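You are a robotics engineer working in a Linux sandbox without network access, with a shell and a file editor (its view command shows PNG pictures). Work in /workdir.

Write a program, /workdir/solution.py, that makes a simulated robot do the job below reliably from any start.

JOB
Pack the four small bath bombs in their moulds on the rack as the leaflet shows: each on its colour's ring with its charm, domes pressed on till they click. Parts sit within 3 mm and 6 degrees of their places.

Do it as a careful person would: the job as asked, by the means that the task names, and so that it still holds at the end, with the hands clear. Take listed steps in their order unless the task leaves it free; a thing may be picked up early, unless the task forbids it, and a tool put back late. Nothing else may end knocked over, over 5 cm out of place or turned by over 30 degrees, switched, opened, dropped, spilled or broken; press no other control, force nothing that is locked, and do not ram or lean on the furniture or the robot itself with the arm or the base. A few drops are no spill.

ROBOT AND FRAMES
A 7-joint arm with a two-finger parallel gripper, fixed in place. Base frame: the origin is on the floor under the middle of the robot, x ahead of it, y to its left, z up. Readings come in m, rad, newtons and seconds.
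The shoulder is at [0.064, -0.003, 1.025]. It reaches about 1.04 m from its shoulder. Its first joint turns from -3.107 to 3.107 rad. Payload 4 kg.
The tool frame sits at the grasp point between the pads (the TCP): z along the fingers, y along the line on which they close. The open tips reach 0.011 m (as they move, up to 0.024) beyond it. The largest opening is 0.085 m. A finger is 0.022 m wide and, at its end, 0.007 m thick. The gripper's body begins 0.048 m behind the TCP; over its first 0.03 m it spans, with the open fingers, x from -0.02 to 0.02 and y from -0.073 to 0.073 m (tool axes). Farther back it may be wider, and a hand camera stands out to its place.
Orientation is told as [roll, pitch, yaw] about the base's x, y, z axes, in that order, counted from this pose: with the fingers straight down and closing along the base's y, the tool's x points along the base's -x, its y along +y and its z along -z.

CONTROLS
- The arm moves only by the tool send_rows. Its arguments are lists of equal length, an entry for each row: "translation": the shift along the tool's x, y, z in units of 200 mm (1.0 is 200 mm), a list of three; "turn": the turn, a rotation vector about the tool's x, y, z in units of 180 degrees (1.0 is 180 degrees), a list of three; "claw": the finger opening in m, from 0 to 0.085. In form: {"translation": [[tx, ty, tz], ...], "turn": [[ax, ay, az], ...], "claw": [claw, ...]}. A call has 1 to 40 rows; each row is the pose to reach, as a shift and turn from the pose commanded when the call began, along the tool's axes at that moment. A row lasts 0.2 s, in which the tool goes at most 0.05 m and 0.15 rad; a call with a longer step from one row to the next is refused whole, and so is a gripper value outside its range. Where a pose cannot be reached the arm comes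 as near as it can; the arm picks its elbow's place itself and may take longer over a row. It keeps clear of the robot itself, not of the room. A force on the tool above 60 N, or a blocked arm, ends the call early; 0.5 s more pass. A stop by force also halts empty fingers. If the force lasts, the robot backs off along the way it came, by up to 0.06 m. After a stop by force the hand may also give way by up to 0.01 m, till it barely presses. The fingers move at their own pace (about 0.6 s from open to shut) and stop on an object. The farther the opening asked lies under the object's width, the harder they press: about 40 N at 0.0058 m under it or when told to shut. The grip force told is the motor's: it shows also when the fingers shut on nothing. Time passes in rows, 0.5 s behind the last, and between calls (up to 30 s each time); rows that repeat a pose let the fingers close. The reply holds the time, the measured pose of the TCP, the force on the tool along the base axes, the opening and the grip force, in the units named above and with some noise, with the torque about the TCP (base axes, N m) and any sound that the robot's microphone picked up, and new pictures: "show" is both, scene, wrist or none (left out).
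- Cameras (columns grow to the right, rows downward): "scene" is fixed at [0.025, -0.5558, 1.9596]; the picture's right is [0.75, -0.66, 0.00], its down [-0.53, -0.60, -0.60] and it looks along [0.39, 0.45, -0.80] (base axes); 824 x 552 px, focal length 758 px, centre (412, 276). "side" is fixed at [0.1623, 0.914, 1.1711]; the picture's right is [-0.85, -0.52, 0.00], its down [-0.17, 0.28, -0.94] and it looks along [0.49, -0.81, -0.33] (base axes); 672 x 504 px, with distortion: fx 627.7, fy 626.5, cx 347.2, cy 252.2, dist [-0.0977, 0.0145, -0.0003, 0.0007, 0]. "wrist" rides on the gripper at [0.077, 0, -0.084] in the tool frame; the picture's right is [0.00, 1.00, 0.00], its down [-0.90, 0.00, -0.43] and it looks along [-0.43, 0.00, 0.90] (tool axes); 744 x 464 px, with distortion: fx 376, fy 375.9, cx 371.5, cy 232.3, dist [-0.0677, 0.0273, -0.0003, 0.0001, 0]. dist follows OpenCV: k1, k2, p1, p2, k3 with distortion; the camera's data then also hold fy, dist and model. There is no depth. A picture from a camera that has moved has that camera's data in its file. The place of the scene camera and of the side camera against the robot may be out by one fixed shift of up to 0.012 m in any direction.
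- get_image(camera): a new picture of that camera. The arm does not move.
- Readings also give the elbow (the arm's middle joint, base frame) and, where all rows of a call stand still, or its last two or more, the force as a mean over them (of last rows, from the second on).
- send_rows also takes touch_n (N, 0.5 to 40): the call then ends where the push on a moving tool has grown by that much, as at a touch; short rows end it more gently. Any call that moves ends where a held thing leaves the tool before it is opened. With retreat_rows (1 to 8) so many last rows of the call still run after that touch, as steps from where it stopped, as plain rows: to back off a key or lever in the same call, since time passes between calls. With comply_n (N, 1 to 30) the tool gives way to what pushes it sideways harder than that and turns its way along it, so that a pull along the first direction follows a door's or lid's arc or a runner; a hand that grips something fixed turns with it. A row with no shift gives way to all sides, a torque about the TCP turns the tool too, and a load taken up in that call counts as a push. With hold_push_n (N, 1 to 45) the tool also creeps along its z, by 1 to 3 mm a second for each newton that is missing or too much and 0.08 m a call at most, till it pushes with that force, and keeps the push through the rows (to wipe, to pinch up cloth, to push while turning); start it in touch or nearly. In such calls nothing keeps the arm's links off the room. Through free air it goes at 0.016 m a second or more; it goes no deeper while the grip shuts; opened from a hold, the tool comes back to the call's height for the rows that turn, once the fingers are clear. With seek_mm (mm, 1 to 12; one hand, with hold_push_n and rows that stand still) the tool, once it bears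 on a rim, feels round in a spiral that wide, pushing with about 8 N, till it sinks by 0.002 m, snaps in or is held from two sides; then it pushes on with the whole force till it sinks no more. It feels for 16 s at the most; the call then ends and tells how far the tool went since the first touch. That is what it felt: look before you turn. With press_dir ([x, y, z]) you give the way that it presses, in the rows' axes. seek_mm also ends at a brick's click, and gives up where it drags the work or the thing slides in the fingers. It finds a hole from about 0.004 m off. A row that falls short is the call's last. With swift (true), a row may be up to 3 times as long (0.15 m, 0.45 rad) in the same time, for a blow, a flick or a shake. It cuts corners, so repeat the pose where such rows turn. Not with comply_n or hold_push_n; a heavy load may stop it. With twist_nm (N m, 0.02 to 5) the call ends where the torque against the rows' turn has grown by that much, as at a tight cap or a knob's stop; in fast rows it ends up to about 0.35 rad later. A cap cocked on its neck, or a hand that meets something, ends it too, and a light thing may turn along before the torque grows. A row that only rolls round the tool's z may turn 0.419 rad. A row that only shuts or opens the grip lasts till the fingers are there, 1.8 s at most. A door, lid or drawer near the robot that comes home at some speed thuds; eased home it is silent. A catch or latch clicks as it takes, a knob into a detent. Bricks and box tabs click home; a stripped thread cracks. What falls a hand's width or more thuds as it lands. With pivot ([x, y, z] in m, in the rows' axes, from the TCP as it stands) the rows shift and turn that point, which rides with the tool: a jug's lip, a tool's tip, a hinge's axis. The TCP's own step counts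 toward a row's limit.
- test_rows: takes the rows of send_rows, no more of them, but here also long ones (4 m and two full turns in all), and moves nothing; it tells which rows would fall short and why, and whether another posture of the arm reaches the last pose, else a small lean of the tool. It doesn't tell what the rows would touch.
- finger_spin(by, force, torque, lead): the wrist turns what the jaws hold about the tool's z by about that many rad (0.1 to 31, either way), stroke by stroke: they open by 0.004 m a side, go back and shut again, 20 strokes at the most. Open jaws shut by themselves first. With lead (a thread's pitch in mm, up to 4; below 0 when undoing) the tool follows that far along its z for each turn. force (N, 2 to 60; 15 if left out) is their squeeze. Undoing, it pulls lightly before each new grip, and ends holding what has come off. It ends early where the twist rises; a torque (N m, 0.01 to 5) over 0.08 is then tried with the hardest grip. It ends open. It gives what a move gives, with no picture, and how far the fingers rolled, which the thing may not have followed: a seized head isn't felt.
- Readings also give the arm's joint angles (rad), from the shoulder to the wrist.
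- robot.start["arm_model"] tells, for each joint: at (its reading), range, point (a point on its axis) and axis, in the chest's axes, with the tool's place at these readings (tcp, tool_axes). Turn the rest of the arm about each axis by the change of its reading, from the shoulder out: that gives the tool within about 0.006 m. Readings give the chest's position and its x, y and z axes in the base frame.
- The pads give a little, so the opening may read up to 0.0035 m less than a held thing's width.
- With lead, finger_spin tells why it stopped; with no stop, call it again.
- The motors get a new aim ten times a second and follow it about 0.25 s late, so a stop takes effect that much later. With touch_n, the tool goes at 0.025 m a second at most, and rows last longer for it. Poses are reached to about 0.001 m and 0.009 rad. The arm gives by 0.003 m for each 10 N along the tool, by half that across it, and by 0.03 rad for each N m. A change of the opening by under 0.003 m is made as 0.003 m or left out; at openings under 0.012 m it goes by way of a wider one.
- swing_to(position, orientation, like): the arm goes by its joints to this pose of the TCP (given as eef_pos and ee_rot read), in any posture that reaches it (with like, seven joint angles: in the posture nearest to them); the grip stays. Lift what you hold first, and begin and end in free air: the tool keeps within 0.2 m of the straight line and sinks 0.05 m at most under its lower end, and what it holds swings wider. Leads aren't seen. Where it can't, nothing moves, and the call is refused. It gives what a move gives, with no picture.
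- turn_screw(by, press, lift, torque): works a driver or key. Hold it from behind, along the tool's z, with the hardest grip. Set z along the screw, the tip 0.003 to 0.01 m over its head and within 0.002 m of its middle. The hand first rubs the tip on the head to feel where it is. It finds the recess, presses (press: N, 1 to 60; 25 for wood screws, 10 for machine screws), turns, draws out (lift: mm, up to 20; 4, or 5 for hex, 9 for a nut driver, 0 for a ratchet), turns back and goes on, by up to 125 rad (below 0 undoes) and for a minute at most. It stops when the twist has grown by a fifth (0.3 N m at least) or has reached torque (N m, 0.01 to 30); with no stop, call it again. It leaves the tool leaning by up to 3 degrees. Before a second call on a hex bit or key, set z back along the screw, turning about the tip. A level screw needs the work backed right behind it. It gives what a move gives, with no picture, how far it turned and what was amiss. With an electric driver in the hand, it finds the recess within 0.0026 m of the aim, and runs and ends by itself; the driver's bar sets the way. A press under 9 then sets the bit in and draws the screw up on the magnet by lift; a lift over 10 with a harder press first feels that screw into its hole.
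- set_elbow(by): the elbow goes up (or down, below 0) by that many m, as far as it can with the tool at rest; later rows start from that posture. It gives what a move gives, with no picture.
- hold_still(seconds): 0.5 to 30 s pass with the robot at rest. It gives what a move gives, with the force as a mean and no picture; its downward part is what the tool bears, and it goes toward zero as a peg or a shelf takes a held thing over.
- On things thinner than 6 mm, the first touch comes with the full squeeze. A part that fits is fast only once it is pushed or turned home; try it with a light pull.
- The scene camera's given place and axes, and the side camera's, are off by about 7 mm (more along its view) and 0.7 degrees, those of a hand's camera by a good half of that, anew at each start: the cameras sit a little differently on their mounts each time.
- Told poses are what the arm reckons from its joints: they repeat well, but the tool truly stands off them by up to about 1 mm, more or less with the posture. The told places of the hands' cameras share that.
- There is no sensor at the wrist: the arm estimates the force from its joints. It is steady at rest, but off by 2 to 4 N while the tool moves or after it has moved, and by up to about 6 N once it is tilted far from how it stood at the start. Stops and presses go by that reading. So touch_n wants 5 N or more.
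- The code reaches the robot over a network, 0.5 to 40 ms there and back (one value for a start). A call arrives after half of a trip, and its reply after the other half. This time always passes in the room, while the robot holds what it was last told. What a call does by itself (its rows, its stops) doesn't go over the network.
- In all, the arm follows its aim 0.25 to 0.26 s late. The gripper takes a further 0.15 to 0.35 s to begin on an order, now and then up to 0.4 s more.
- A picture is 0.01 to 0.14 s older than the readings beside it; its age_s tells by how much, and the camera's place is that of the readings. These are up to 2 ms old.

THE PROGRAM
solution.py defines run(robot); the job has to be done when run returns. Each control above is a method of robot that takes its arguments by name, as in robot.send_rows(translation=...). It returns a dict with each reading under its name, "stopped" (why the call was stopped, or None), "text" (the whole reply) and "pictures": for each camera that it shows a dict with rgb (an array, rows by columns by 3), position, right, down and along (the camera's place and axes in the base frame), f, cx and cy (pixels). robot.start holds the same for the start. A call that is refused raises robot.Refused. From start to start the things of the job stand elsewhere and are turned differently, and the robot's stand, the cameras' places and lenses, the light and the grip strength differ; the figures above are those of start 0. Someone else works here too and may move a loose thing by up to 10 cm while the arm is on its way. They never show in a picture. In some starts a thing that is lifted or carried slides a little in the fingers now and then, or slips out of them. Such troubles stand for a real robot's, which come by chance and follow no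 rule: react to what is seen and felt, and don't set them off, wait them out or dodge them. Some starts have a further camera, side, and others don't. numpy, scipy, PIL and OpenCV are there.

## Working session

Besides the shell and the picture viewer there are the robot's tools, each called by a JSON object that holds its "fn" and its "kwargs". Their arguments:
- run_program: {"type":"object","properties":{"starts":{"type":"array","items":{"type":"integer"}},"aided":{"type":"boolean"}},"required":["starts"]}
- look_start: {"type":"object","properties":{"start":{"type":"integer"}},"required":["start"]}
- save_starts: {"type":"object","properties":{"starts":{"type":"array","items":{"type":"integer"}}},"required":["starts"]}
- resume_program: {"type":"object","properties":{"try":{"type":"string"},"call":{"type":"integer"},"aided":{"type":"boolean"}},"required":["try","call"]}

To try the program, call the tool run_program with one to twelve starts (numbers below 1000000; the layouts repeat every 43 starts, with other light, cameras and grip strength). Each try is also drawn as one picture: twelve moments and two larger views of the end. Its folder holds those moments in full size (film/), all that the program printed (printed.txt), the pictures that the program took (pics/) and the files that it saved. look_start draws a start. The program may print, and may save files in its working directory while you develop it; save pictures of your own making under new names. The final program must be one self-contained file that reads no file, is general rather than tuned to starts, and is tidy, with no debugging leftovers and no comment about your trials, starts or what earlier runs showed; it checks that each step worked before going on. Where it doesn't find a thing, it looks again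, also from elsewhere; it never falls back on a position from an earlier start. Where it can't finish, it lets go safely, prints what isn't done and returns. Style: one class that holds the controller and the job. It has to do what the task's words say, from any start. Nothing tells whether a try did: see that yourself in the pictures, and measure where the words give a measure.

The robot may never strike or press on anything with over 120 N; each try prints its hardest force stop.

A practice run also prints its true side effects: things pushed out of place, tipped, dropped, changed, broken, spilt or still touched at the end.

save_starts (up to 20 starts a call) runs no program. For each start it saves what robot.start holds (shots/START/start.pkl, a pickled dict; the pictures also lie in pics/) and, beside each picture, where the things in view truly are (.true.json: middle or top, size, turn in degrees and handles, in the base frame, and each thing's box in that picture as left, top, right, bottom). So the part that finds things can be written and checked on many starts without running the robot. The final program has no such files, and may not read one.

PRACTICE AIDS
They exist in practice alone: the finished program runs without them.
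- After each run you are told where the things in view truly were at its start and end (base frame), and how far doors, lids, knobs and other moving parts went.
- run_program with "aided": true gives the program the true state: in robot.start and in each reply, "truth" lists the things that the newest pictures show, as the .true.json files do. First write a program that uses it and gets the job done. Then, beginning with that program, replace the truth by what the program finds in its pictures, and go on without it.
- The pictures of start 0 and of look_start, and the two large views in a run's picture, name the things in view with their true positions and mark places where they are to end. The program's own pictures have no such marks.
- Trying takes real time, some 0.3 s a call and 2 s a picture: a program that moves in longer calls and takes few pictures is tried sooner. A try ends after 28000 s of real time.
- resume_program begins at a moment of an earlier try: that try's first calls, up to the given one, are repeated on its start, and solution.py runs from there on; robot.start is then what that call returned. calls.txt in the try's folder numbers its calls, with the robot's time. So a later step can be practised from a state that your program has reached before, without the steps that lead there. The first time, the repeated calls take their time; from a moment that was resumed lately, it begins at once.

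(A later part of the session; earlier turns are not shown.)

```bash
cd /workdir && python -m tmp.mk && wc -l solution.py && python -m tmp.smoke 029_start53 120 | tail -5; rm -f trace.txt log.pkl; sed -n 1,420p solution.py
```

```text
1647 lines
1647 solution.py
stopped at 121

"""Packs the four small bath bombs: cups, balls, charms, then domes pressed till they click.

Everything is found with the wrist camera. Lengths are in metres, in the base frame. A pose is a
record with a place p and axes R; a part's z axis points up when it sits as the leaflet shows.
"""
from types import SimpleNamespace as Record

import cv2
import numpy as np
from scipy.ndimage import map_coordinates
from scipy.spatial.transform import Rotation

MM = 0.001
DEG = np.pi / 180
UP = np.array([0.0, 0.0, 1.0])

# The robot.
FINGERS_DOWN = np.diag([-1.0, 1.0, -1.0])
SHOULDER = np.array([0.06, 0.0, 1.025])
UPPER_ARM, FOREARM, HAND = 0.4207, 0.3144, 0.3095
CAMERA_AT = np.array([0.0769, 0.0, -0.0846])
CAMERA_AXES = np.array([[0.0, -0.903, -0.43], [1.0, 0.0, 0.0], [0.0, -0.43, 0.903]])
OPEN, SQUEEZE, RELEASE, SPARES = 85 * MM, 5.5 * MM, 9 * MM, (14 * MM, 7 * MM)
TOUCH_N, PRESS_N, MOST_SLANT = 7.0, 42.0, 58 * DEG

# The hand as balls (x, y, z, radius) in the tool frame. A finger's y counts from its pad, its z from its tip.
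FINGER = np.array([(x, side * y, z, radius) for side in (-1, 1) for x, y, z, radius in
                   [(x, y, 0, 0) for x in (-11, -5.5, 0, 5.5, 11) for y in (0.01, 3.5, 7)]
                   + [(x, y, z, 0) for x in (-11, 11) for y in (0.01, 7) for z in (-6, -13, -22)]
                   + [(0, 10, -34, 13), (0, 17, -52, 17)]]) * MM
BULK = np.array([(0, y, -66, 26) for y in (-53, -20, 20, 53)] + [(0, 0, -100, 47), (85, 0, -97, 30)]
                + [(55, y, -160, 32) for y in (-25, 25)] + [(-45, 0, -120, 28)]
                + [(0, 0, z, 55) for z in (-150, -200, -255, -310)]) * MM

# The leaflet: each colour's charm, and its ring's place on the rack.
CHARMS = {"pink": "heart", "yellow": "flower", "green": "star", "blue": "fish"}
STAGES = ("cup", "ball", "charm", "dome")
STEPS = [(stage, colour) for stage in STAGES for colour in CHARMS]
PLACE_TOLERANCE, TURN_TOLERANCE, ATTEMPTS = 3 * MM, 6 * DEG, 10
RINGS = {colour: 43 * MM * np.array([x, y, 0.0]) for colour, x, y in
         (("pink", -1, 1), ("yellow", 1, 1), ("green", -1, -1), ("blue", 1, -1))}

# The things: sizes, and heights of the parts' middles over the rack's face when seated.
RACK_HEIGHT, RACK_HALF, RING_RADIUS = 18 * MM, 86 * MM, 38.4 * MM
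TRAY_FLOOR, TRAY_RIM, TRAY_HALF, TRAY_CORNER = 4 * MM, 10 * MM, np.array([66, 150.5]) * MM, 16 * MM
STRIP_TOP, STRIP_AT, STRIP_HALF = 16 * MM, -40 * MM, np.array([12, 124]) * MM
PANEL_HEIGHT, PANEL_SCALE, LEAFLET_LEAN = 60 * MM, 0.6, 30 * DEG
LEAFLET_MIDDLE, LEAFLET_HALF = np.array([-126, 90]) * MM, np.array([212, 158]) * MM
BALL_RADIUS, HOLE_RADIUS, CUP_LIP = 23 * MM, 6.25 * MM, 25.3 * MM
BALL_PROFILE = (np.array([-90, -65, -42, -25, 0, 15, 50, 70, 90]) * DEG,
                np.array([23, 24, 24.1, 23.5, 23, 24, 24.8, 24.2, 23]) * MM)
PLATE, PEG_LENGTH, PEG_RADIUS = 8 * MM, 8 * MM, 4.5 * MM
RIMS = {"cup": (24.5 * MM, 13.4 * MM), "dome": (28 * MM, -23.3 * MM)}
CUP_MOUTH = (23.45 * MM, 13.6 * MM)
HALF_HEIGHT = {"cup": 14 * MM, "ball": 23 * MM, "charm": 8 * MM, "dome": 25 * MM}
RADIUS = {"cup": 28.5 * MM, "ball": 23 * MM, "charm": 13 * MM, "dome": 29 * MM}
OUTER_CIRCLES = {"cup": ((17, -14), (28.5, -3), (28.5, 7), (25.3, 14)),
                 "ball": ((8, -23), (18, -16), (23, -7), (23, 7), (18, 17), (8, 23)),
                 "dome": ((29, -25), (29, -4), (25, 10.5), (14.5, 21), (0, 25))}
GRIP_BAND = {"cup": (-3 * MM, 7 * MM), "ball": (-6 * MM, 4 * MM), "charm": (0, PLATE), "dome": (-20 * MM, -4 * MM)}
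SEAT_HEIGHT = {"cup": 7 * MM, "ball": 24 * MM, "charm": 48 * MM, "dome": 41 * MM}
SETTLES_FROM = {"cup": 3 * MM, "ball": 3.5 * MM, "charm": 5 * MM, "dome": 4.3 * MM}
SYMMETRY = {"heart": 1, "flower": 6, "star": 5, "fish": 1}

# Putting a part down on the way: its cost against that of awkward grasps, and the turns that are tried.
DETOUR, REST_YAWS = 15.0, np.arange(0, 360, 20) * DEG

# Where to look for parts, ahead and to the left of the rack: on both sides of it, then all round.
STATIONS = ((-0.055, -0.3), (-0.08, 0.29), (-0.06, 0.0), (-0.08, 0.5), (0.1, 0.0), (-0.06, -0.5), (0.1, -0.25),
            (-0.15, -0.2), (-0.16, 0.2))

# Zones behind the rack, where other things stand: (begins ahead of it, middle to its left, half width, height).
KEEP_OUTS = ((0.095, 0.0, 1.0, 0.05), (0.07, -0.39, 0.28, 0.165), (0.25, 0.0, 1.0, 0.45))

# How far off a guess may be, in place and turn: coarse, close, shifted on its floor, slid in the hand (tool frame).
LOOSE = [10 * MM] * 3 + [0.2] * 3
NEAR = [3 * MM] * 3 + [0.1] * 3
SHIFTED = [4 * MM, 4 * MM, 0.4 * MM, 0.02, 0.02, 0.1]
IN_HAND = [0.3 * MM, 0.2 * MM, 1.5 * MM, 0.005, 0.015, 0.06]
RIM_IN_HAND = [0.02 * MM, 0.02 * MM, 1.5 * MM, 0.001, 0.005, 0.001]
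POOR_FIT = 0.9

# How far off the camera's mount may be, in place and turn, and the seven joints' readings.
ERROR_SPREAD = [6 * MM] * 3 + [0.01] * 3 + [0.0006] * 7

# Colours under white light: hue and its tolerance in degrees, least and most saturation.
COLOURS = {
    "pink ring": (-26, 14, 0.25, 0.70), "yellow ring": (51, 12, 0.45, 1.2),
    "green ring": (141, 20, 0.42, 1.2), "blue ring": (219, 12, 0.55, 1.2),
    "pink ball": (-20, 18, 0.17, 0.52), "yellow ball": (52, 15, 0.19, 0.60),
    "green ball": (143, 25, 0.15, 0.46), "blue ball": (211, 14, 0.22, 0.56),
    "heart": (-10, 9, 0.47, 1.2), "flower": (270, 25, 0.27, 1.2),
    "star": (27, 12, 0.45, 1.2), "fish": (185, 15, 0.24, 1.2),
}


def unit(v):
    return v / (np.linalg.norm(v, axis=-1, keepdims=True) + 1e-12)


def wrap(angle, period=2 * np.pi):
    return (angle + period / 2) % period - period / 2


def ramp(value, zero, one):
    return np.clip((value - zero) / (one - zero), 0, 1)


def rot(vector):
    """Rotation matrices of rotation vectors."""
    vector = np.asarray(vector, float)
    return Rotation.from_rotvec(vector.reshape(-1, 3)).as_matrix().reshape(vector.shape + (3,))


def rotvec(R):
    return Rotation.from_matrix(R).as_rotvec()


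def lean_to(axis):
    """Rotation vectors that take the vertical to these axes by the shortest way."""
    hinge = np.cross(UP, axis + [1e-9, 0, 0])
    return unit(hinge) * np.arccos(np.clip(axis[..., 2:], -1, 1))


def tilt(R):
    return np.arccos(np.clip(R[..., 2, 2], -1, 1))


def heading(R):
    """The turn about the vertical that is left of R once its lean is taken out."""
    return np.arctan2(R[..., 1, 0] - R[..., 0, 1], R[..., 0, 0] + R[..., 1, 1])


def pose(p, R=np.eye(3)):
    return Record(p=np.array(p, float), R=R)


def motion(change):
    """The pose of a shift by change[:3] and a turn by change[3:6]."""
    return pose(change[:3], rot(change[3:6]))


def nudged(base, change):
    """A pose shifted by change[:3] and turned about its place by change[3:6]."""
    return pose(base.p + change[:3], rot(change[3:6]) @ base.R)


def leaned(base, change):
    """The same for a round thing: its turn about its own axis is left out."""
    axis = base.R[:, 2]
    return nudged(base, np.append(change[:3], change[3:6] - axis * (axis @ change[3:6])))


def placed(base, points):
    return points @ base.R.T + base.p


def joined(base, local):
    """A pose that is given in the frame of another."""
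    return pose(placed(base, local.p), base.R @ local.R)


def inverse(base):
    return pose(-base.p @ base.R, base.R.T)


def circle(radius, z=0.0, count=48):
    angle = np.linspace(0, 2 * np.pi, count, endpoint=False)
    return np.c_[radius * np.cos(angle), radius * np.sin(angle), np.full(count, z)]


def combinations(*values):
    """Every combination of the values, a row for each."""
    return np.stack(np.meshgrid(*values, indexing="ij"), -1).reshape(-1, len(values)).astype(float)


def sample(image, pixels):
    """Interpolated values of a picture at these pixels; zero outside it."""
    flat = pixels.reshape(-1, 2).astype(np.float32)
    rows = np.resize(flat, (len(flat) // 1000 + 1, min(len(flat), 1000), 2))
    values = cv2.remap(image, rows, None, cv2.INTER_LINEAR).reshape((-1,) + image.shape[2:])
    return values[:len(flat)].reshape(pixels.shape[:-1] + image.shape[2:])


def corner_gap(side, end):
    """Signed distance to a prism, from the signed distances to its side and to its end."""
    return np.hypot(np.maximum(side, 0), np.maximum(end, 0)) + np.minimum(np.maximum(side, end), 0)


def solve(residual, x, spread, steps=3):
    """Robust least squares. Residuals come in units of their noise; x is drawn to 0 with this spread."""
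    for _ in range(steps):
        r = residual(x)
        slope = np.stack([(residual(x + d) - r) / 1e-5 for d in np.eye(len(x)) * 1e-5])
        weighted = slope / (1 + r * r)
        x = x - np.linalg.solve(weighted @ slope.T + np.diag(spread ** -2.0), weighted @ r + x / spread ** 2)
    return x


class BathBombPacker:
    """The controller and the job."""

    def __init__(self, robot):
        self.robot = robot
        self.errors = np.zeros(13)          # how the wrist camera sits off its mount, and the joints off their readings
        self.white = np.full(3, 190.0)      # what white looks like to it
        self.table = SHOULDER[2] - 0.28     # only aims the first look; measured on the rack
        self.rack = self.tray = self.leaflet = None
        self.parts, self.keep_outs, self.snags, self.models, self.offsets = [], [], [], {}, []
        self.held, self.clicks, self.packed = None, 0, {}
        self.absorb(robot.start)
        self.claw = min(self.width, OPEN)

    # ------------------------------------------------------------------ the arm

    def absorb(self, reply):
        """Take in a reply's readings. The tool's place is kept in step with the camera's."""
        R = Rotation.from_euler("xyz", reply["ee_rot"]).as_matrix() @ FINGERS_DOWN
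        self.picture = (reply.get("pictures") or {}).get("wrist")
        if self.picture is not None:
            self.offsets.append(self.picture["position"] - (reply["eef_pos"] + R @ CAMERA_AT))
        self.twists = self.joint_twists(reply["joint angles"], np.array(reply["chest position"]))
        self.tool = joined(motion(self.errors[6:] @ self.twists),
                           pose(reply["eef_pos"] + np.mean(self.offsets or [0 * UP], 0), R))
        self.width, self.grip, self.force = reply["width"], reply["grasp_force"], np.array(reply["ft_force"])
        self.stopped = reply.get("stopped")
        heard = [line for line in reply.get("text", "").splitlines() if line.startswith("heard")]
        self.clicks += any("snap" in line or "click" in line for line in heard)

    def joint_twists(self, angles, chest):
        """For each joint, the motion in the base frame that turning it on would give the hand, per radian."""
        model, link, twists = self.robot.start["arm_model"], pose(chest), []
        for point, axis, at, angle in zip(np.array(model["point"]), np.array(model["axis"]), model["at"], angles):
            twists.append(np.append(np.cross(placed(link, point), link.R @ axis), link.R @ axis))
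            turn = rot(axis * (angle - at))
            link = joined(link, pose(point - turn @ point, turn))
        return np.array(twists)

    def command(self, control, **arguments):
        """Make a call and take in its reply. False if it was refused or stopped."""
        self.came_from = self.tool.p
        try:
            self.absorb(control(**arguments))
        except self.robot.Refused as refusal:
            self.stopped, self.picture = f"refused: {refusal}", None
        return not self.stopped

    @staticmethod
    def tip(width):
        """How far the fingertips reach beyond the TCP at this opening."""
        return np.sqrt(0.0575 ** 2 - (width / 2 - 0.0055) ** 2) - 0.033

    @staticmethod
    def posture(p, R):
        """The elbow-up joint angles for tool poses, and how far the wrist is from the shoulder."""
        x, y, z = np.moveaxis(p - HAND * R[..., 2] - SHOULDER, -1, 0)
        reach, q1 = np.sqrt(x * x + y * y + z * z), np.arctan2(y, x)
        q4 = np.arccos(np.clip((reach ** 2 - UPPER_ARM ** 2 - FOREARM ** 2) / (2 * UPPER_ARM * FOREARM), -1, 1))
        q2 = np.arctan2(np.hypot(x, y), z) - np.arctan2(FOREARM * np.sin(q4), UPPER_ARM + FOREARM * np.cos(q4))
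        out = np.stack([np.cos(q1), np.sin(q1), 0 * q1], -1)
        across = np.cross(UP, out)
        forearm = out * np.sin(q2 + q4)[..., None] + UP * np.cos(q2 + q4)[..., None]
        in_tool = (forearm[..., None] * R).sum(-2)
        q5 = -np.arctan2((across * R[..., 2]).sum(-1), (np.cross(across, forearm) * R[..., 2]).sum(-1))
        q6, q7 = np.arccos(np.clip(in_tool[..., 2], -1, 1)), np.arctan2(in_tool[..., 1], in_tool[..., 0])
        return np.stack([q1, q2, 0 * q1, q4, q5, q6, q7], -1), reach

    def slack(self, p, R):
        """How far tool poses are from the arm's limits: 0 at a limit, 1 and more where it moves freely."""
        q, reach = self.posture(p, R)
        return np.min([(0.732 - reach) / 0.035, (reach - 0.265) / 0.05, (1.9 - abs(q[..., 4])) / 0.6,
                       (2.06 - q[..., 5]) / 0.2, (q[..., 5] - 0.25) / 0.4, (3.05 - abs(q[..., 6])) / 0.4], 0)

    def wrist_travel(self, p, R, start=None):
        """How far the last joint has to turn to reach tool poses."""
        start = self.posture(self.tool.p, self.tool.R)[0][6] if start is None else start
        return abs(self.posture(p, R)[0][..., 6] - start)

    @staticmethod
    def line(start, goal, step, long_way=False):
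        """Places and axes of the rows of a straight move; the turn about the vertical may go the long way round."""
        first, last = start.R @ FINGERS_DOWN, goal.R @ FINGERS_DOWN
        lean, relean = lean_to(first[:, 2]), lean_to(last[:, 2]) - lean_to(first[:, 2])
        turn = wrap(heading(last) - heading(first))
        turn -= long_way * np.copysign(2 * np.pi, turn)
        count = int(max(np.linalg.norm(goal.p - start.p) / step, (abs(turn) + np.linalg.norm(relean)) / 0.135)) + 1
        share = np.arange(1, count + 1)[:, None] / count
        return (start.p + (goal.p - start.p) * share,
                rot(lean + relean * share) @ rot(UP * (heading(first) + turn * share)) @ FINGERS_DOWN)

    def follow(self, places, turns, **options):
        """Send rows through these poses. False if the arm was stopped."""
        places, turns = np.concatenate([places, places[-1:]]), np.concatenate([turns, turns[-1:]])
        for k in range(0, len(places), 40):
            p, R = places[k:k + 40], turns[k:k + 40]
            if k and not self.is_at(pose(places[k - 1], turns[k - 1])):
                break
            if not self.command(self.robot.send_rows, translation=((p - self.tool.p) @ self.tool.R / 0.2).tolist(),
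                                turn=(rotvec(self.tool.R.T @ R) / np.pi).tolist(), claw=[float(self.claw)] * len(p),
                                **options):
                return False
        return True

    def is_at(self, goal):
        return np.linalg.norm(self.tool.p - goal.p) < 5 * MM and np.linalg.norm(rotvec(self.tool.R.T @ goal.R)) < 0.04

    def move(self, goal, step=0.02, **options):
        return self.follow(*self.line(self.tool, goal, step), **options)

    def rise(self, height):
        return self.move(pose(self.tool.p + UP * height, self.tool.R))

    def set_claw(self, opening):
        self.claw = np.clip(opening, 0, OPEN)
        self.follow(np.tile(self.tool.p, (2, 1)), np.tile(self.tool.R, (2, 1, 1)))

    def route(self, goal, opening):
        """The rows of the lowest way to a pose that keeps clear of things and within the arm's limits."""
        start, obstacles, best = self.tool, self.obstacles(), None
        ways = combinations([0, 0.02, 0.045, 0.08, 0.12, 0.18, 0.26], [0, 0.06, 0.13], [0, 1]).tolist()
        for lift, back, long_way in sorted(ways, key=lambda way: way[0] + way[1]):
            z = min(start.p[2], goal.p[2]) + lift
            corners = [pose([end.p[0] - shift, end.p[1], max(end.p[2], z)], end.R)
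                       for end, shift in ((start, 0), (start, back), (goal, back), (goal, 0))]
            legs = [self.line(a, b, 0.035, long_way and k == 2)
                    for k, (a, b) in enumerate(zip([start] + corners, corners + [goal]))]
            places, turns = (np.concatenate(rows) for rows in zip(*legs))
            if abs(np.diff(self.posture(places, turns)[0][:, 6])).max() > 2:
                continue
            level = slice(len(legs[0][0]) - 1, -len(legs[4][0]))
            gap = min(self.hand_gap(places[level], turns[level], opening, obstacles, 0.01).min(),
                      self.hand_gap(places[level], turns[level], opening, self.keep_outs).min() + 0.012)
            if self.held is not None:
                load = places[level, None] + self.held.points @ np.swapaxes(turns[level], 1, 2)
                gap = min(gap, self.gap(load, obstacles).min())
            fault = max(0.01 - gap, 0) / 0.01 + 3 * max(0.35 - self.slack(places, turns).min(), 0)
            if best is None or fault < best[0] - 0.05:
                best = fault, places, turns
            if fault < 0.05:
                break
        return best[1:] if best else self.line(start, goal, 0.035)

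    def travel(self, goal, opening=OPEN):
        """Go to a pose in free air, with empty fingers at this opening. False if the arm did not get there."""
        if self.held is None:
            if self.hand_gap(self.tool.p[None], self.tool.R[None], opening, self.obstacles())[0] < 5 * MM:
                self.rise(0.03)
            self.claw = min(opening, OPEN)
        for _ in range(2):
            if not self.follow(*self.route(goal, max(self.claw, self.width))):
                return False
            if self.is_at(goal):
                return True
            self.go_home()
        return False

    def go_home(self):
        """Rise clear of everything and take up the elbow-up posture over the table."""
        home = pose([0.5, 0.0, SHOULDER[2] + 0.075], rot(UP * -25 * DEG) @ rot([0, 15 * DEG, 0]) @ FINGERS_DOWN)
        self.rise(np.clip(home.p[2] - self.tool.p[2], 0, 0.08))
        self.move(pose([min(self.tool.p[0], home.p[0]), self.tool.p[1], home.p[2]], self.tool.R), 0.035)
        self.command(self.robot.swing_to, position=home.p.tolist(), like=self.posture(home.p, home.R)[0].tolist(),
                     orientation=Rotation.from_matrix(home.R @ FINGERS_DOWN).as_euler("xyz").tolist())

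    # ------------------------------------------------------------------ keeping clear

    def block(self, at, half, height, corner=0.0, rounded=0.0):
        """An obstacle that stands on the table: a box, its upright edges or all its edges rounded."""
        return Record(p=np.append(at.p[:2], self.table), R=at.R, corner=corner, rounded=rounded,
                      half=np.append(np.subtract(half, corner + rounded) * np.ones(2), height - rounded))

    def obstacles(self, without=None):
        found = [Record(p=UP * (self.table - 1), R=np.eye(3), half=np.array([5.0, 5.0, 1.0]), corner=0.0, rounded=0.0)]
        if self.rack:
            found.append(self.block(self.rack, RACK_HALF, RACK_HEIGHT))
        if self.tray:
            found.append(self.block(self.tray, TRAY_HALF, TRAY_FLOOR))
            found.append(self.block(joined(self.tray, pose([STRIP_AT, 0, 0])), STRIP_HALF, STRIP_TOP))
            for side in circle(1.0, count=4).round():
                wall = joined(self.tray, pose(side * np.append(TRAY_HALF - 2.5 * MM, 0)))
                found.append(self.block(wall, np.where(side[:2], 3 * MM, TRAY_HALF), TRAY_RIM + 0.5 * MM))
        if self.leaflet:
            found.append(Record(p=placed(self.leaflet, np.append(LEAFLET_MIDDLE, -0.15)), R=self.leaflet.R,
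                                half=np.append(LEAFLET_HALF, 0.15), corner=0.0, rounded=3 * MM))
        for part in self.parts:
            if part is not without and (self.held is None or part is not self.held.part):
                kind, upright = self.kind(part.name), tilt(part.R) < 0.2
                radius = RADIUS[kind]
                top = part.p[2] - self.table + (HALF_HEIGHT[kind] if upright else radius)
                rounded = {"ball": 0.7 * radius, "dome": radius}.get(kind, 0.0) * upright
                if kind == "cup" and upright:
                    found.append(self.block(pose(part.p), CUP_LIP, top, CUP_LIP))
                    top -= HALF_HEIGHT[kind] - GRIP_BAND[kind][1]
                found.append(self.block(pose(part.p), radius, top, radius - rounded, rounded))
        return found

    @staticmethod
    def gap(points, obstacles, radii=0.0):
        """Signed distances of points, or of balls round them, from the nearest obstacle."""
        least = np.full(points.shape[:-1], 1.0)
        for thing in obstacles:
            beyond = abs((points - thing.p) @ thing.R) - thing.half
            side = corner_gap(beyond[..., 0], beyond[..., 1]) - thing.corner
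            least = np.minimum(least, corner_gap(side, beyond[..., 2]) - thing.rounded)
        return least - radii

    def hand_gap(self, places, turns, opening, obstacles, allowance=0.0):
        """How clear the hand is of the obstacles at each pose; the arm's bulk is let off by the allowance."""
        opening = np.broadcast_to(opening, len(places))[:, None]
        fingers = np.stack(np.broadcast_arrays(
            FINGER[:, 0], FINGER[:, 1] + np.sign(FINGER[:, 1]) * opening / 2, FINGER[:, 2] + self.tip(opening)), -1)
        points = np.concatenate([fingers, np.broadcast_to(BULK[:, :3], (len(places), len(BULK), 3))], 1)
        return self.gap(places[:, None] + points @ np.swapaxes(turns, 1, 2), obstacles,
                        np.append(FINGER[:, 3], BULK[:, 3] - allowance / 2)).min(1)

    # ------------------------------------------------------------------ pictures

    def develop(self, picture):
        """Turn a wrist picture into a shot: the image, its camera, and where the fingers hide it."""
        u, _, vt = np.linalg.svd(np.array([picture["right"], picture["down"], picture["along"]]).T)
```

{"fn": "run_program", "kwargs": {"starts": [200,201,202,203,204,205], "aided": false}}

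```text
start 200: the program ran to its end; ended at 895 s after 394 calls; force stops 0; side effects: none; picture: runs/030_start200/film.png
truly, at the start (base frame, m): mould rack middle [0.533, 0.045, 0.749], turned -90.0 degrees; mould cup middle [0.469, -0.109, 0.758], turned -90.0 degrees; small pink bath ball middle [0.503, 0.279, 0.767], turned 135.0 degrees; red heart charm middle [0.445, 0.344, 0.756], turned -90.0 degrees; mould cup middle [0.444, -0.186, 0.758], turned 175.0 degrees; small yellow bath ball middle [0.511, 0.421, 0.767], turned -90.0 degrees; purple flower charm middle [0.445, 0.276, 0.756], turned -90.0 degrees; mould cup middle [0.469, -0.283, 0.758], turned -90.0 degrees; small green bath ball middle [0.511, 0.199, 0.767], turned -90.0 degrees; orange star charm middle [0.446, 0.412, 0.756], turned -90.0 degrees; mould cup middle [0.444, -0.368, 0.758], turned -51.0 degrees; small blue bath ball middle [0.511, 0.347, 0.767], turned -90.0 degrees; teal fish charm middle [0.427, 0.182, 0.754], turned -42.0 degrees; mould dome middle [0.555, -0.109, 0.769], turned -90.0 degrees; mould dome middle [0.555, -0.196, 0.769], turned -90.0 degrees; mould dome middle [0.57, -0.281, 0.769], turned 10.0 degrees
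truly, at the end (base frame, m): mould rack middle [0.533, 0.045, 0.749], turned -90.0 degrees; mould cup middle [0.577, 0.088, 0.765], turned -180.0 degrees; small pink bath ball middle [0.577, 0.089, 0.782], turned -150.0 degrees; red heart charm middle [0.576, 0.09, 0.806], turned -90.0 degrees; mould cup middle [0.577, 0.002, 0.765], turned -50.0 degrees; small yellow bath ball middle [0.577, 0.002, 0.782], turned -135.0 degrees; purple flower charm middle [0.577, 0.002, 0.806], turned 89.0 degrees; mould cup middle [0.491, 0.088, 0.765], turned -151.0 degrees; small green bath ball middle [0.491, 0.088, 0.782], turned -180.0 degrees; orange star charm middle [0.492, 0.087, 0.806], turned -164.0 degrees; mould cup middle [0.49, 0.002, 0.765], turned 68.0 degrees; small blue bath ball middle [0.489, 0.003, 0.782], turned 160.0 degrees; teal fish charm middle [0.489, 0.003, 0.806], turned -89.0 degrees; mould dome middle [0.577, 0.088, 0.797], turned -60.0 degrees; mould dome middle [0.577, 0.002, 0.797], turned -165.0 degrees; mould dome middle [0.491, 0.088, 0.797], turned 176.0 degrees
All four bath bombs are packed.

start 201: the program ran to its end; ended at 909 s after 405 calls; force stops 0; side effects: none; picture: runs/030_start201/film.png
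truly, at the start (base frame, m): mould rack middle [0.555, -0.1, 0.749], turned -90.0 degrees; mould cup middle [0.461, -0.253, 0.758], turned -91.0 degrees; small pink bath ball middle [0.511, 0.123, 0.767], turned -90.0 degrees; red heart charm middle [0.426, 0.072, 0.759], turned -103.0 degrees; mould cup middle [0.46, -0.34, 0.758], turned -91.0 degrees; small yellow bath ball middle [0.511, 0.271, 0.767], turned -90.0 degrees; purple flower charm middle [0.445, 0.126, 0.756], turned -90.0 degrees; mould cup middle [0.458, -0.427, 0.758], turned -91.0 degrees; small green bath ball middle [0.511, 0.049, 0.767], turned -90.0 degrees; orange star charm middle [0.425, 0.263, 0.759], turned 140.0 degrees; mould cup middle [0.457, -0.514, 0.758], turned -91.0 degrees; small blue bath ball middle [0.511, 0.197, 0.767], turned -90.0 degrees; teal fish charm middle [0.45, 0.293, 0.752], turned -2.0 degrees; mould dome middle [0.547, -0.254, 0.769], turned -91.0 degrees; mould dome middle [0.546, -0.341, 0.769], turned -91.0 degrees; mould dome middle [0.544, -0.428, 0.769], turned -91.0 degrees
truly, at the end (base frame, m): mould rack middle [0.555, -0.1, 0.749], turned -90.0 degrees; mould cup middle [0.598, -0.143, 0.765], turned 164.0 degrees; small pink bath ball middle [0.598, -0.056, 0.782], turned 105.0 degrees; red heart charm middle [0.597, -0.056, 0.806], turned -89.0 degrees; mould cup middle [0.598, -0.057, 0.765], turned 180.0 degrees; small yellow bath ball middle [0.599, -0.144, 0.782], turned 105.0 degrees; purple flower charm middle [0.599, -0.143, 0.806], turned 31.0 degrees; mould cup middle [0.512, -0.144, 0.765], turned 178.0 degrees; small green bath ball middle [0.513, -0.057, 0.782], turned 105.0 degrees; orange star charm middle [0.514, -0.055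, 0.806], turned -18.0 degrees; mould cup middle [0.513, -0.057, 0.765], turned 118.0 degrees; small blue bath ball middle [0.512, -0.144, 0.782], turned 165.0 degrees; teal fish charm middle [0.512, -0.144, 0.806], turned -91.0 degrees; mould dome middle [0.598, -0.057, 0.797], turned -61.0 degrees; mould dome middle [0.598, -0.143, 0.797], turned 74.0 degrees; mould dome middle [0.513, -0.057, 0.797], turned -47.0 degrees
All four bath bombs are packed.

start 202: the program ran to its end; ended at 818 s after 380 calls; force stops 0; side effects: none; picture: runs/030_start202/film.png
truly, at the start (base frame, m): mould rack middle [0.616, 0.0, 0.749], turned -90.0 degrees; mould cup middle [0.519, -0.16, 0.758], turned -90.0 degrees; small pink bath ball middle [0.561, 0.223, 0.767], turned -90.0 degrees; red heart charm middle [0.475, 0.359, 0.759], turned -119.0 degrees; mould cup middle [0.519, -0.247, 0.758], turned -90.0 degrees; small yellow bath ball middle [0.561, 0.371, 0.767], turned -90.0 degrees; purple flower charm middle [0.495, 0.226, 0.756], turned -90.0 degrees; mould cup middle [0.519, -0.334, 0.758], turned -90.0 degrees; small green bath ball middle [0.561, 0.149, 0.767], turned -90.0 degrees; orange star charm middle [0.539, 0.423, 0.748], turned -170.0 degrees; mould cup middle [0.519, -0.421, 0.758], turned -90.0 degrees; small blue bath ball middle [0.561, 0.297, 0.767], turned -90.0 degrees; teal fish charm middle [0.495, 0.158, 0.756], turned -90.0 degrees; mould dome middle [0.605, -0.16, 0.769], turned -90.0 degrees; mould dome middle [0.605, -0.247, 0.769], turned -90.0 degrees; mould dome middle [0.605, -0.334, 0.769], turned -90.0 degrees
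truly, at the end (base frame, m): mould rack middle [0.616, 0.0, 0.749], turned -90.0 degrees; mould cup middle [0.66, -0.043, 0.765], turned -104.0 degrees; small pink bath ball middle [0.659, 0.042, 0.782], turned 167.0 degrees; red heart charm middle [0.66, 0.041, 0.806], turned -90.0 degrees; mould cup middle [0.659, 0.043, 0.765], turned -164.0 degrees; small yellow bath ball middle [0.661, -0.043, 0.782], turned -45.0 degrees; purple flower charm middle [0.661, -0.043, 0.806], turned -30.0 degrees; mould cup middle [0.574, -0.043, 0.765], turned -179.0 degrees; small green bath ball middle [0.574, 0.043, 0.782], turned 30.0 degrees; orange star charm middle [0.575, 0.044, 0.806], turned -17.0 degrees; mould cup middle [0.574, 0.043, 0.765], turned -180.0 degrees; small blue bath ball middle [0.574, -0.043, 0.782], turned 60.0 degrees; teal fish charm middle [0.574, -0.043, 0.806], turned -89.0 degrees; mould dome middle [0.66, -0.043, 0.797], turned 60.0 degrees; mould dome middle [0.659, 0.043, 0.797], turned -134.0 degrees; mould dome middle [0.574, -0.043, 0.797], turned -165.0 degrees
All four bath bombs are packed.

start 203: the program ran to its end; ended at 834 s after 399 calls; force stops 0; side effects: none; picture: runs/030_start203/film.png
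truly, at the start (base frame, m): mould rack middle [0.718, -0.052, 0.749], turned -86.0 degrees; mould cup middle [0.619, -0.21, 0.758], turned -90.0 degrees; small pink bath ball middle [0.661, 0.173, 0.767], turned -90.0 degrees; red heart charm middle [0.572, 0.264, 0.759], turned -163.0 degrees; mould cup middle [0.619, -0.297, 0.758], turned -90.0 degrees; small yellow bath ball middle [0.661, 0.321, 0.767], turned -90.0 degrees; purple flower charm middle [0.595, 0.176, 0.756], turned -90.0 degrees; mould cup middle [0.619, -0.384, 0.758], turned -90.0 degrees; small green bath ball middle [0.661, 0.099, 0.767], turned -90.0 degrees; orange star charm middle [0.598, 0.372, 0.748], turned -138.0 degrees; mould cup middle [0.611, -0.491, 0.758], turned 117.0 degrees; small blue bath ball middle [0.661, 0.247, 0.767], turned -90.0 degrees; teal fish charm middle [0.595, 0.108, 0.756], turned -90.0 degrees; mould dome middle [0.705, -0.21, 0.769], turned -90.0 degrees; mould dome middle [0.705, -0.297, 0.769], turned -90.0 degrees; mould dome middle [0.705, -0.384, 0.769], turned -90.0 degrees
truly, at the end (base frame, m): mould rack middle [0.718, -0.052, 0.749], turned -86.0 degrees; mould cup middle [0.765, -0.092, 0.765], turned 109.0 degrees; small pink bath ball middle [0.76, -0.006, 0.782], turned -71.0 degrees; red heart charm middle [0.76, -0.007, 0.806], turned -87.0 degrees; mould cup middle [0.759, -0.007, 0.765], turned 108.0 degrees; small yellow bath ball middle [0.765, -0.093, 0.782], turned -85.0 degrees; purple flower charm middle [0.765, -0.093, 0.806], turned 153.0 degrees; mould cup middle [0.679, -0.098, 0.765], turned -175.0 degrees; small green bath ball middle [0.673, -0.013, 0.782], turned 34.0 degrees; orange star charm middle [0.673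, -0.011, 0.806], turned -14.0 degrees; mould cup middle [0.673, -0.012, 0.765], turned 32.0 degrees; small blue bath ball middle [0.678, -0.099, 0.782], turned 109.0 degrees; teal fish charm middle [0.679, -0.098, 0.806], turned -85.0 degrees; mould dome middle [0.765, -0.092, 0.797], turned 139.0 degrees; mould dome middle [0.759, -0.007, 0.797], turned -26.0 degrees; mould dome middle [0.679, -0.098, 0.797], turned -131.0 degrees
All four bath bombs are packed.

start 204: the program ran to its end; ended at 869 s after 401 calls; force stops 0; side effects: none; picture: runs/030_start204/film.png
truly, at the start (base frame, m): mould rack middle [0.645, -0.006, 0.749], turned -89.0 degrees; mould cup middle [0.583, -0.164, 0.758], turned -89.0 degrees; small pink bath ball middle [0.611, 0.223, 0.767], turned -90.0 degrees; red heart charm middle [0.545, 0.294, 0.756], turned -90.0 degrees; mould cup middle [0.584, -0.251, 0.758], turned -89.0 degrees; small yellow bath ball middle [0.611, 0.371, 0.767], turned -90.0 degrees; purple flower charm middle [0.522, 0.198, 0.759], turned 82.0 degrees; mould cup middle [0.586, -0.338, 0.758], turned -89.0 degrees; small green bath ball middle [0.611, 0.149, 0.767], turned -90.0 degrees; orange star charm middle [0.532, 0.394, 0.753], turned -2.0 degrees; mould cup middle [0.568, -0.43, 0.758], turned -1.0 degrees; small blue bath ball middle [0.611, 0.297, 0.767], turned -90.0 degrees; teal fish charm middle [0.545, 0.158, 0.756], turned -90.0 degrees; mould dome middle [0.68, -0.157, 0.769], turned -87.0 degrees; mould dome middle [0.67, -0.249, 0.769], turned -89.0 degrees; mould dome middle [0.672, -0.336, 0.769], turned -89.0 degrees
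truly, at the end (base frame, m): mould rack middle [0.645, -0.006, 0.749], turned -89.0 degrees; mould cup middle [0.689, -0.048, 0.765], turned -178.0 degrees; small pink bath ball middle [0.688, 0.039, 0.782], turned 32.0 degrees; red heart charm middle [0.687, 0.038, 0.806], turned -89.0 degrees; mould cup middle [0.688, 0.037, 0.765], turned 167.0 degrees; small yellow bath ball middle [0.69, -0.048, 0.782], turned 31.0 degrees; purple flower charm middle [0.69, -0.048, 0.806], turned 151.0 degrees; mould cup middle [0.603, -0.05, 0.765], turned -177.0 degrees; small green bath ball middle [0.603, 0.037, 0.782], turned 31.0 degrees; orange star charm middle [0.602, 0.037, 0.806], turned 55.0 degrees; mould cup middle [0.602, 0.037, 0.765], turned -90.0 degrees; small blue bath ball middle [0.604, -0.05, 0.782], turned 106.0 degrees; teal fish charm middle [0.603, -0.05, 0.806], turned -86.0 degrees; mould dome middle [0.689, -0.048, 0.797], turned -85.0 degrees; mould dome middle [0.688, 0.037, 0.797], turned 137.0 degrees; mould dome middle [0.603, -0.05, 0.797], turned 51.0 degrees
All four bath bombs are packed.

start 205: the program ran to its end; ended at 834 s after 404 calls; force stops 0; side effects: none; picture: runs/030_start205/film.png
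truly, at the start (base frame, m): mould rack middle [0.705, 0.05, 0.749], turned -90.0 degrees; mould cup middle [0.619, -0.11, 0.758], turned -90.0 degrees; small pink bath ball middle [0.661, 0.273, 0.767], turned -90.0 degrees; red heart charm middle [0.574, 0.432, 0.759], turned -125.0 degrees; mould cup middle [0.594, -0.188, 0.758], turned 160.0 degrees; small yellow bath ball middle [0.661, 0.421, 0.767], turned -90.0 degrees; purple flower charm middle [0.595, 0.276, 0.756], turned -90.0 degrees; mould cup middle [0.619, -0.284, 0.758], turned -90.0 degrees; small green bath ball middle [0.661, 0.199, 0.767], turned -90.0 degrees; orange star charm middle [0.662, 0.526, 0.748], turned 133.0 degrees; mould cup middle [0.619, -0.371, 0.758], turned -90.0 degrees; small blue bath ball middle [0.661, 0.347, 0.767], turned -90.0 degrees; teal fish charm middle [0.577, 0.221, 0.755], turned 144.0 degrees; mould dome middle [0.705, -0.11, 0.769], turned -90.0 degrees; mould dome middle [0.705, -0.197, 0.769], turned -90.0 degrees; mould dome middle [0.705, -0.284, 0.769], turned -90.0 degrees
truly, at the end (base frame, m): mould rack middle [0.705, 0.05, 0.749], turned -90.0 degrees; mould cup middle [0.748, 0.093, 0.765], turned 166.0 degrees; small pink bath ball middle [0.75, 0.093, 0.782], turned 166.0 degrees; red heart charm middle [0.75, 0.093, 0.806], turned -91.0 degrees; mould cup middle [0.749, 0.007, 0.765], turned 67.0 degrees; small yellow bath ball middle [0.749, 0.008, 0.782], turned -150.0 degrees; purple flower charm middle [0.749, 0.007, 0.806], turned 30.0 degrees; mould cup middle [0.662, 0.093, 0.765], turned 174.0 degrees; small green bath ball middle [0.662, 0.094, 0.782], turned 29.0 degrees; orange star charm middle [0.662, 0.095, 0.806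], turned 53.0 degrees; mould cup middle [0.663, 0.007, 0.765], turned -179.0 degrees; small blue bath ball middle [0.663, 0.006, 0.782], turned -121.0 degrees; teal fish charm middle [0.663, 0.007, 0.806], turned -92.0 degrees; mould dome middle [0.662, 0.093, 0.797], turned -73.0 degrees; mould dome middle [0.749, 0.007, 0.797], turned -105.0 degrees; mould dome middle [0.748, 0.093, 0.797], turned -14.0 degrees
All four bath bombs are packed.
```

```bash
cd /workdir && ls runs/030_start200 runs/030_start200/film | head -40; cat runs/030_start200/printed.txt | head; ls tmp
```

```text
runs/030_start200:
calls.txt
film
film.png
pics
printed.txt
solution.py

runs/030_start200/film:
00_0s.png
01_29s.png
02_88s.png
03_123s.png
04_158s.png
05_200s.png
06_279s.png
07_352s.png
08_446s.png
09_559s.png
10_771s.png
11_895s.png
All four bath bombs are packed.
CAL.pkl
X.pkl
a.png
b.png
b10.py
b11.py
b9.py
built.py
c1.py
c2.py
c3.py
c4.py
c5.py
c6.py
cal.py
col.py
cs.py
dbg.py
ds.py
e1.py
e2.py
e3.py
ed.py
g1.py
hand_017_start10.pkl
hand_017_start15.pkl
hand_017_start17.pkl
hand_017_start19.pkl
hand_017_start21.pkl
hand_017_start26.pkl
hand_017_start29.pkl
hand_017_start8.pkl
hand_020_start20.pkl
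hand_020_start21.pkl
hand_020_start23.pkl
hand_020_start24.pkl
hand_022_start86.pkl
hand_022_start90.pkl
hand_022_start92.pkl
hand_022_start93.pkl
hand_022_start95.pkl
hand_022_start97.pkl
kin.py
l1.py
l2.py
l3.py
l4.py
l5.py
m1.png
mk.py
o1.txt
o2.txt
off.py
p7.py
p8.py
q1.txt
q2.txt
rp.py
smoke.py
src_s6a
src_s7a
summ.py
t1.py
t10.py
t11.py
t12.py
t13.py
t14.py
t15.py
t2.py
t3.py
t4.py
t5.py
t6.py
t7.py
t8.py
t9.py
tf.py
tf2.py
th.py
ti.py
tj.py
tp.py
tq.py
tu.py
u1.py
u2.py
u3.py
u4.py
u5.py
u6.py
u7.py
u8.py
v.py
v1.py
v2.py
v3.py
v4.py
v5.py
v6.py
v7.py
v8.py
x38.pkl
z.png
```

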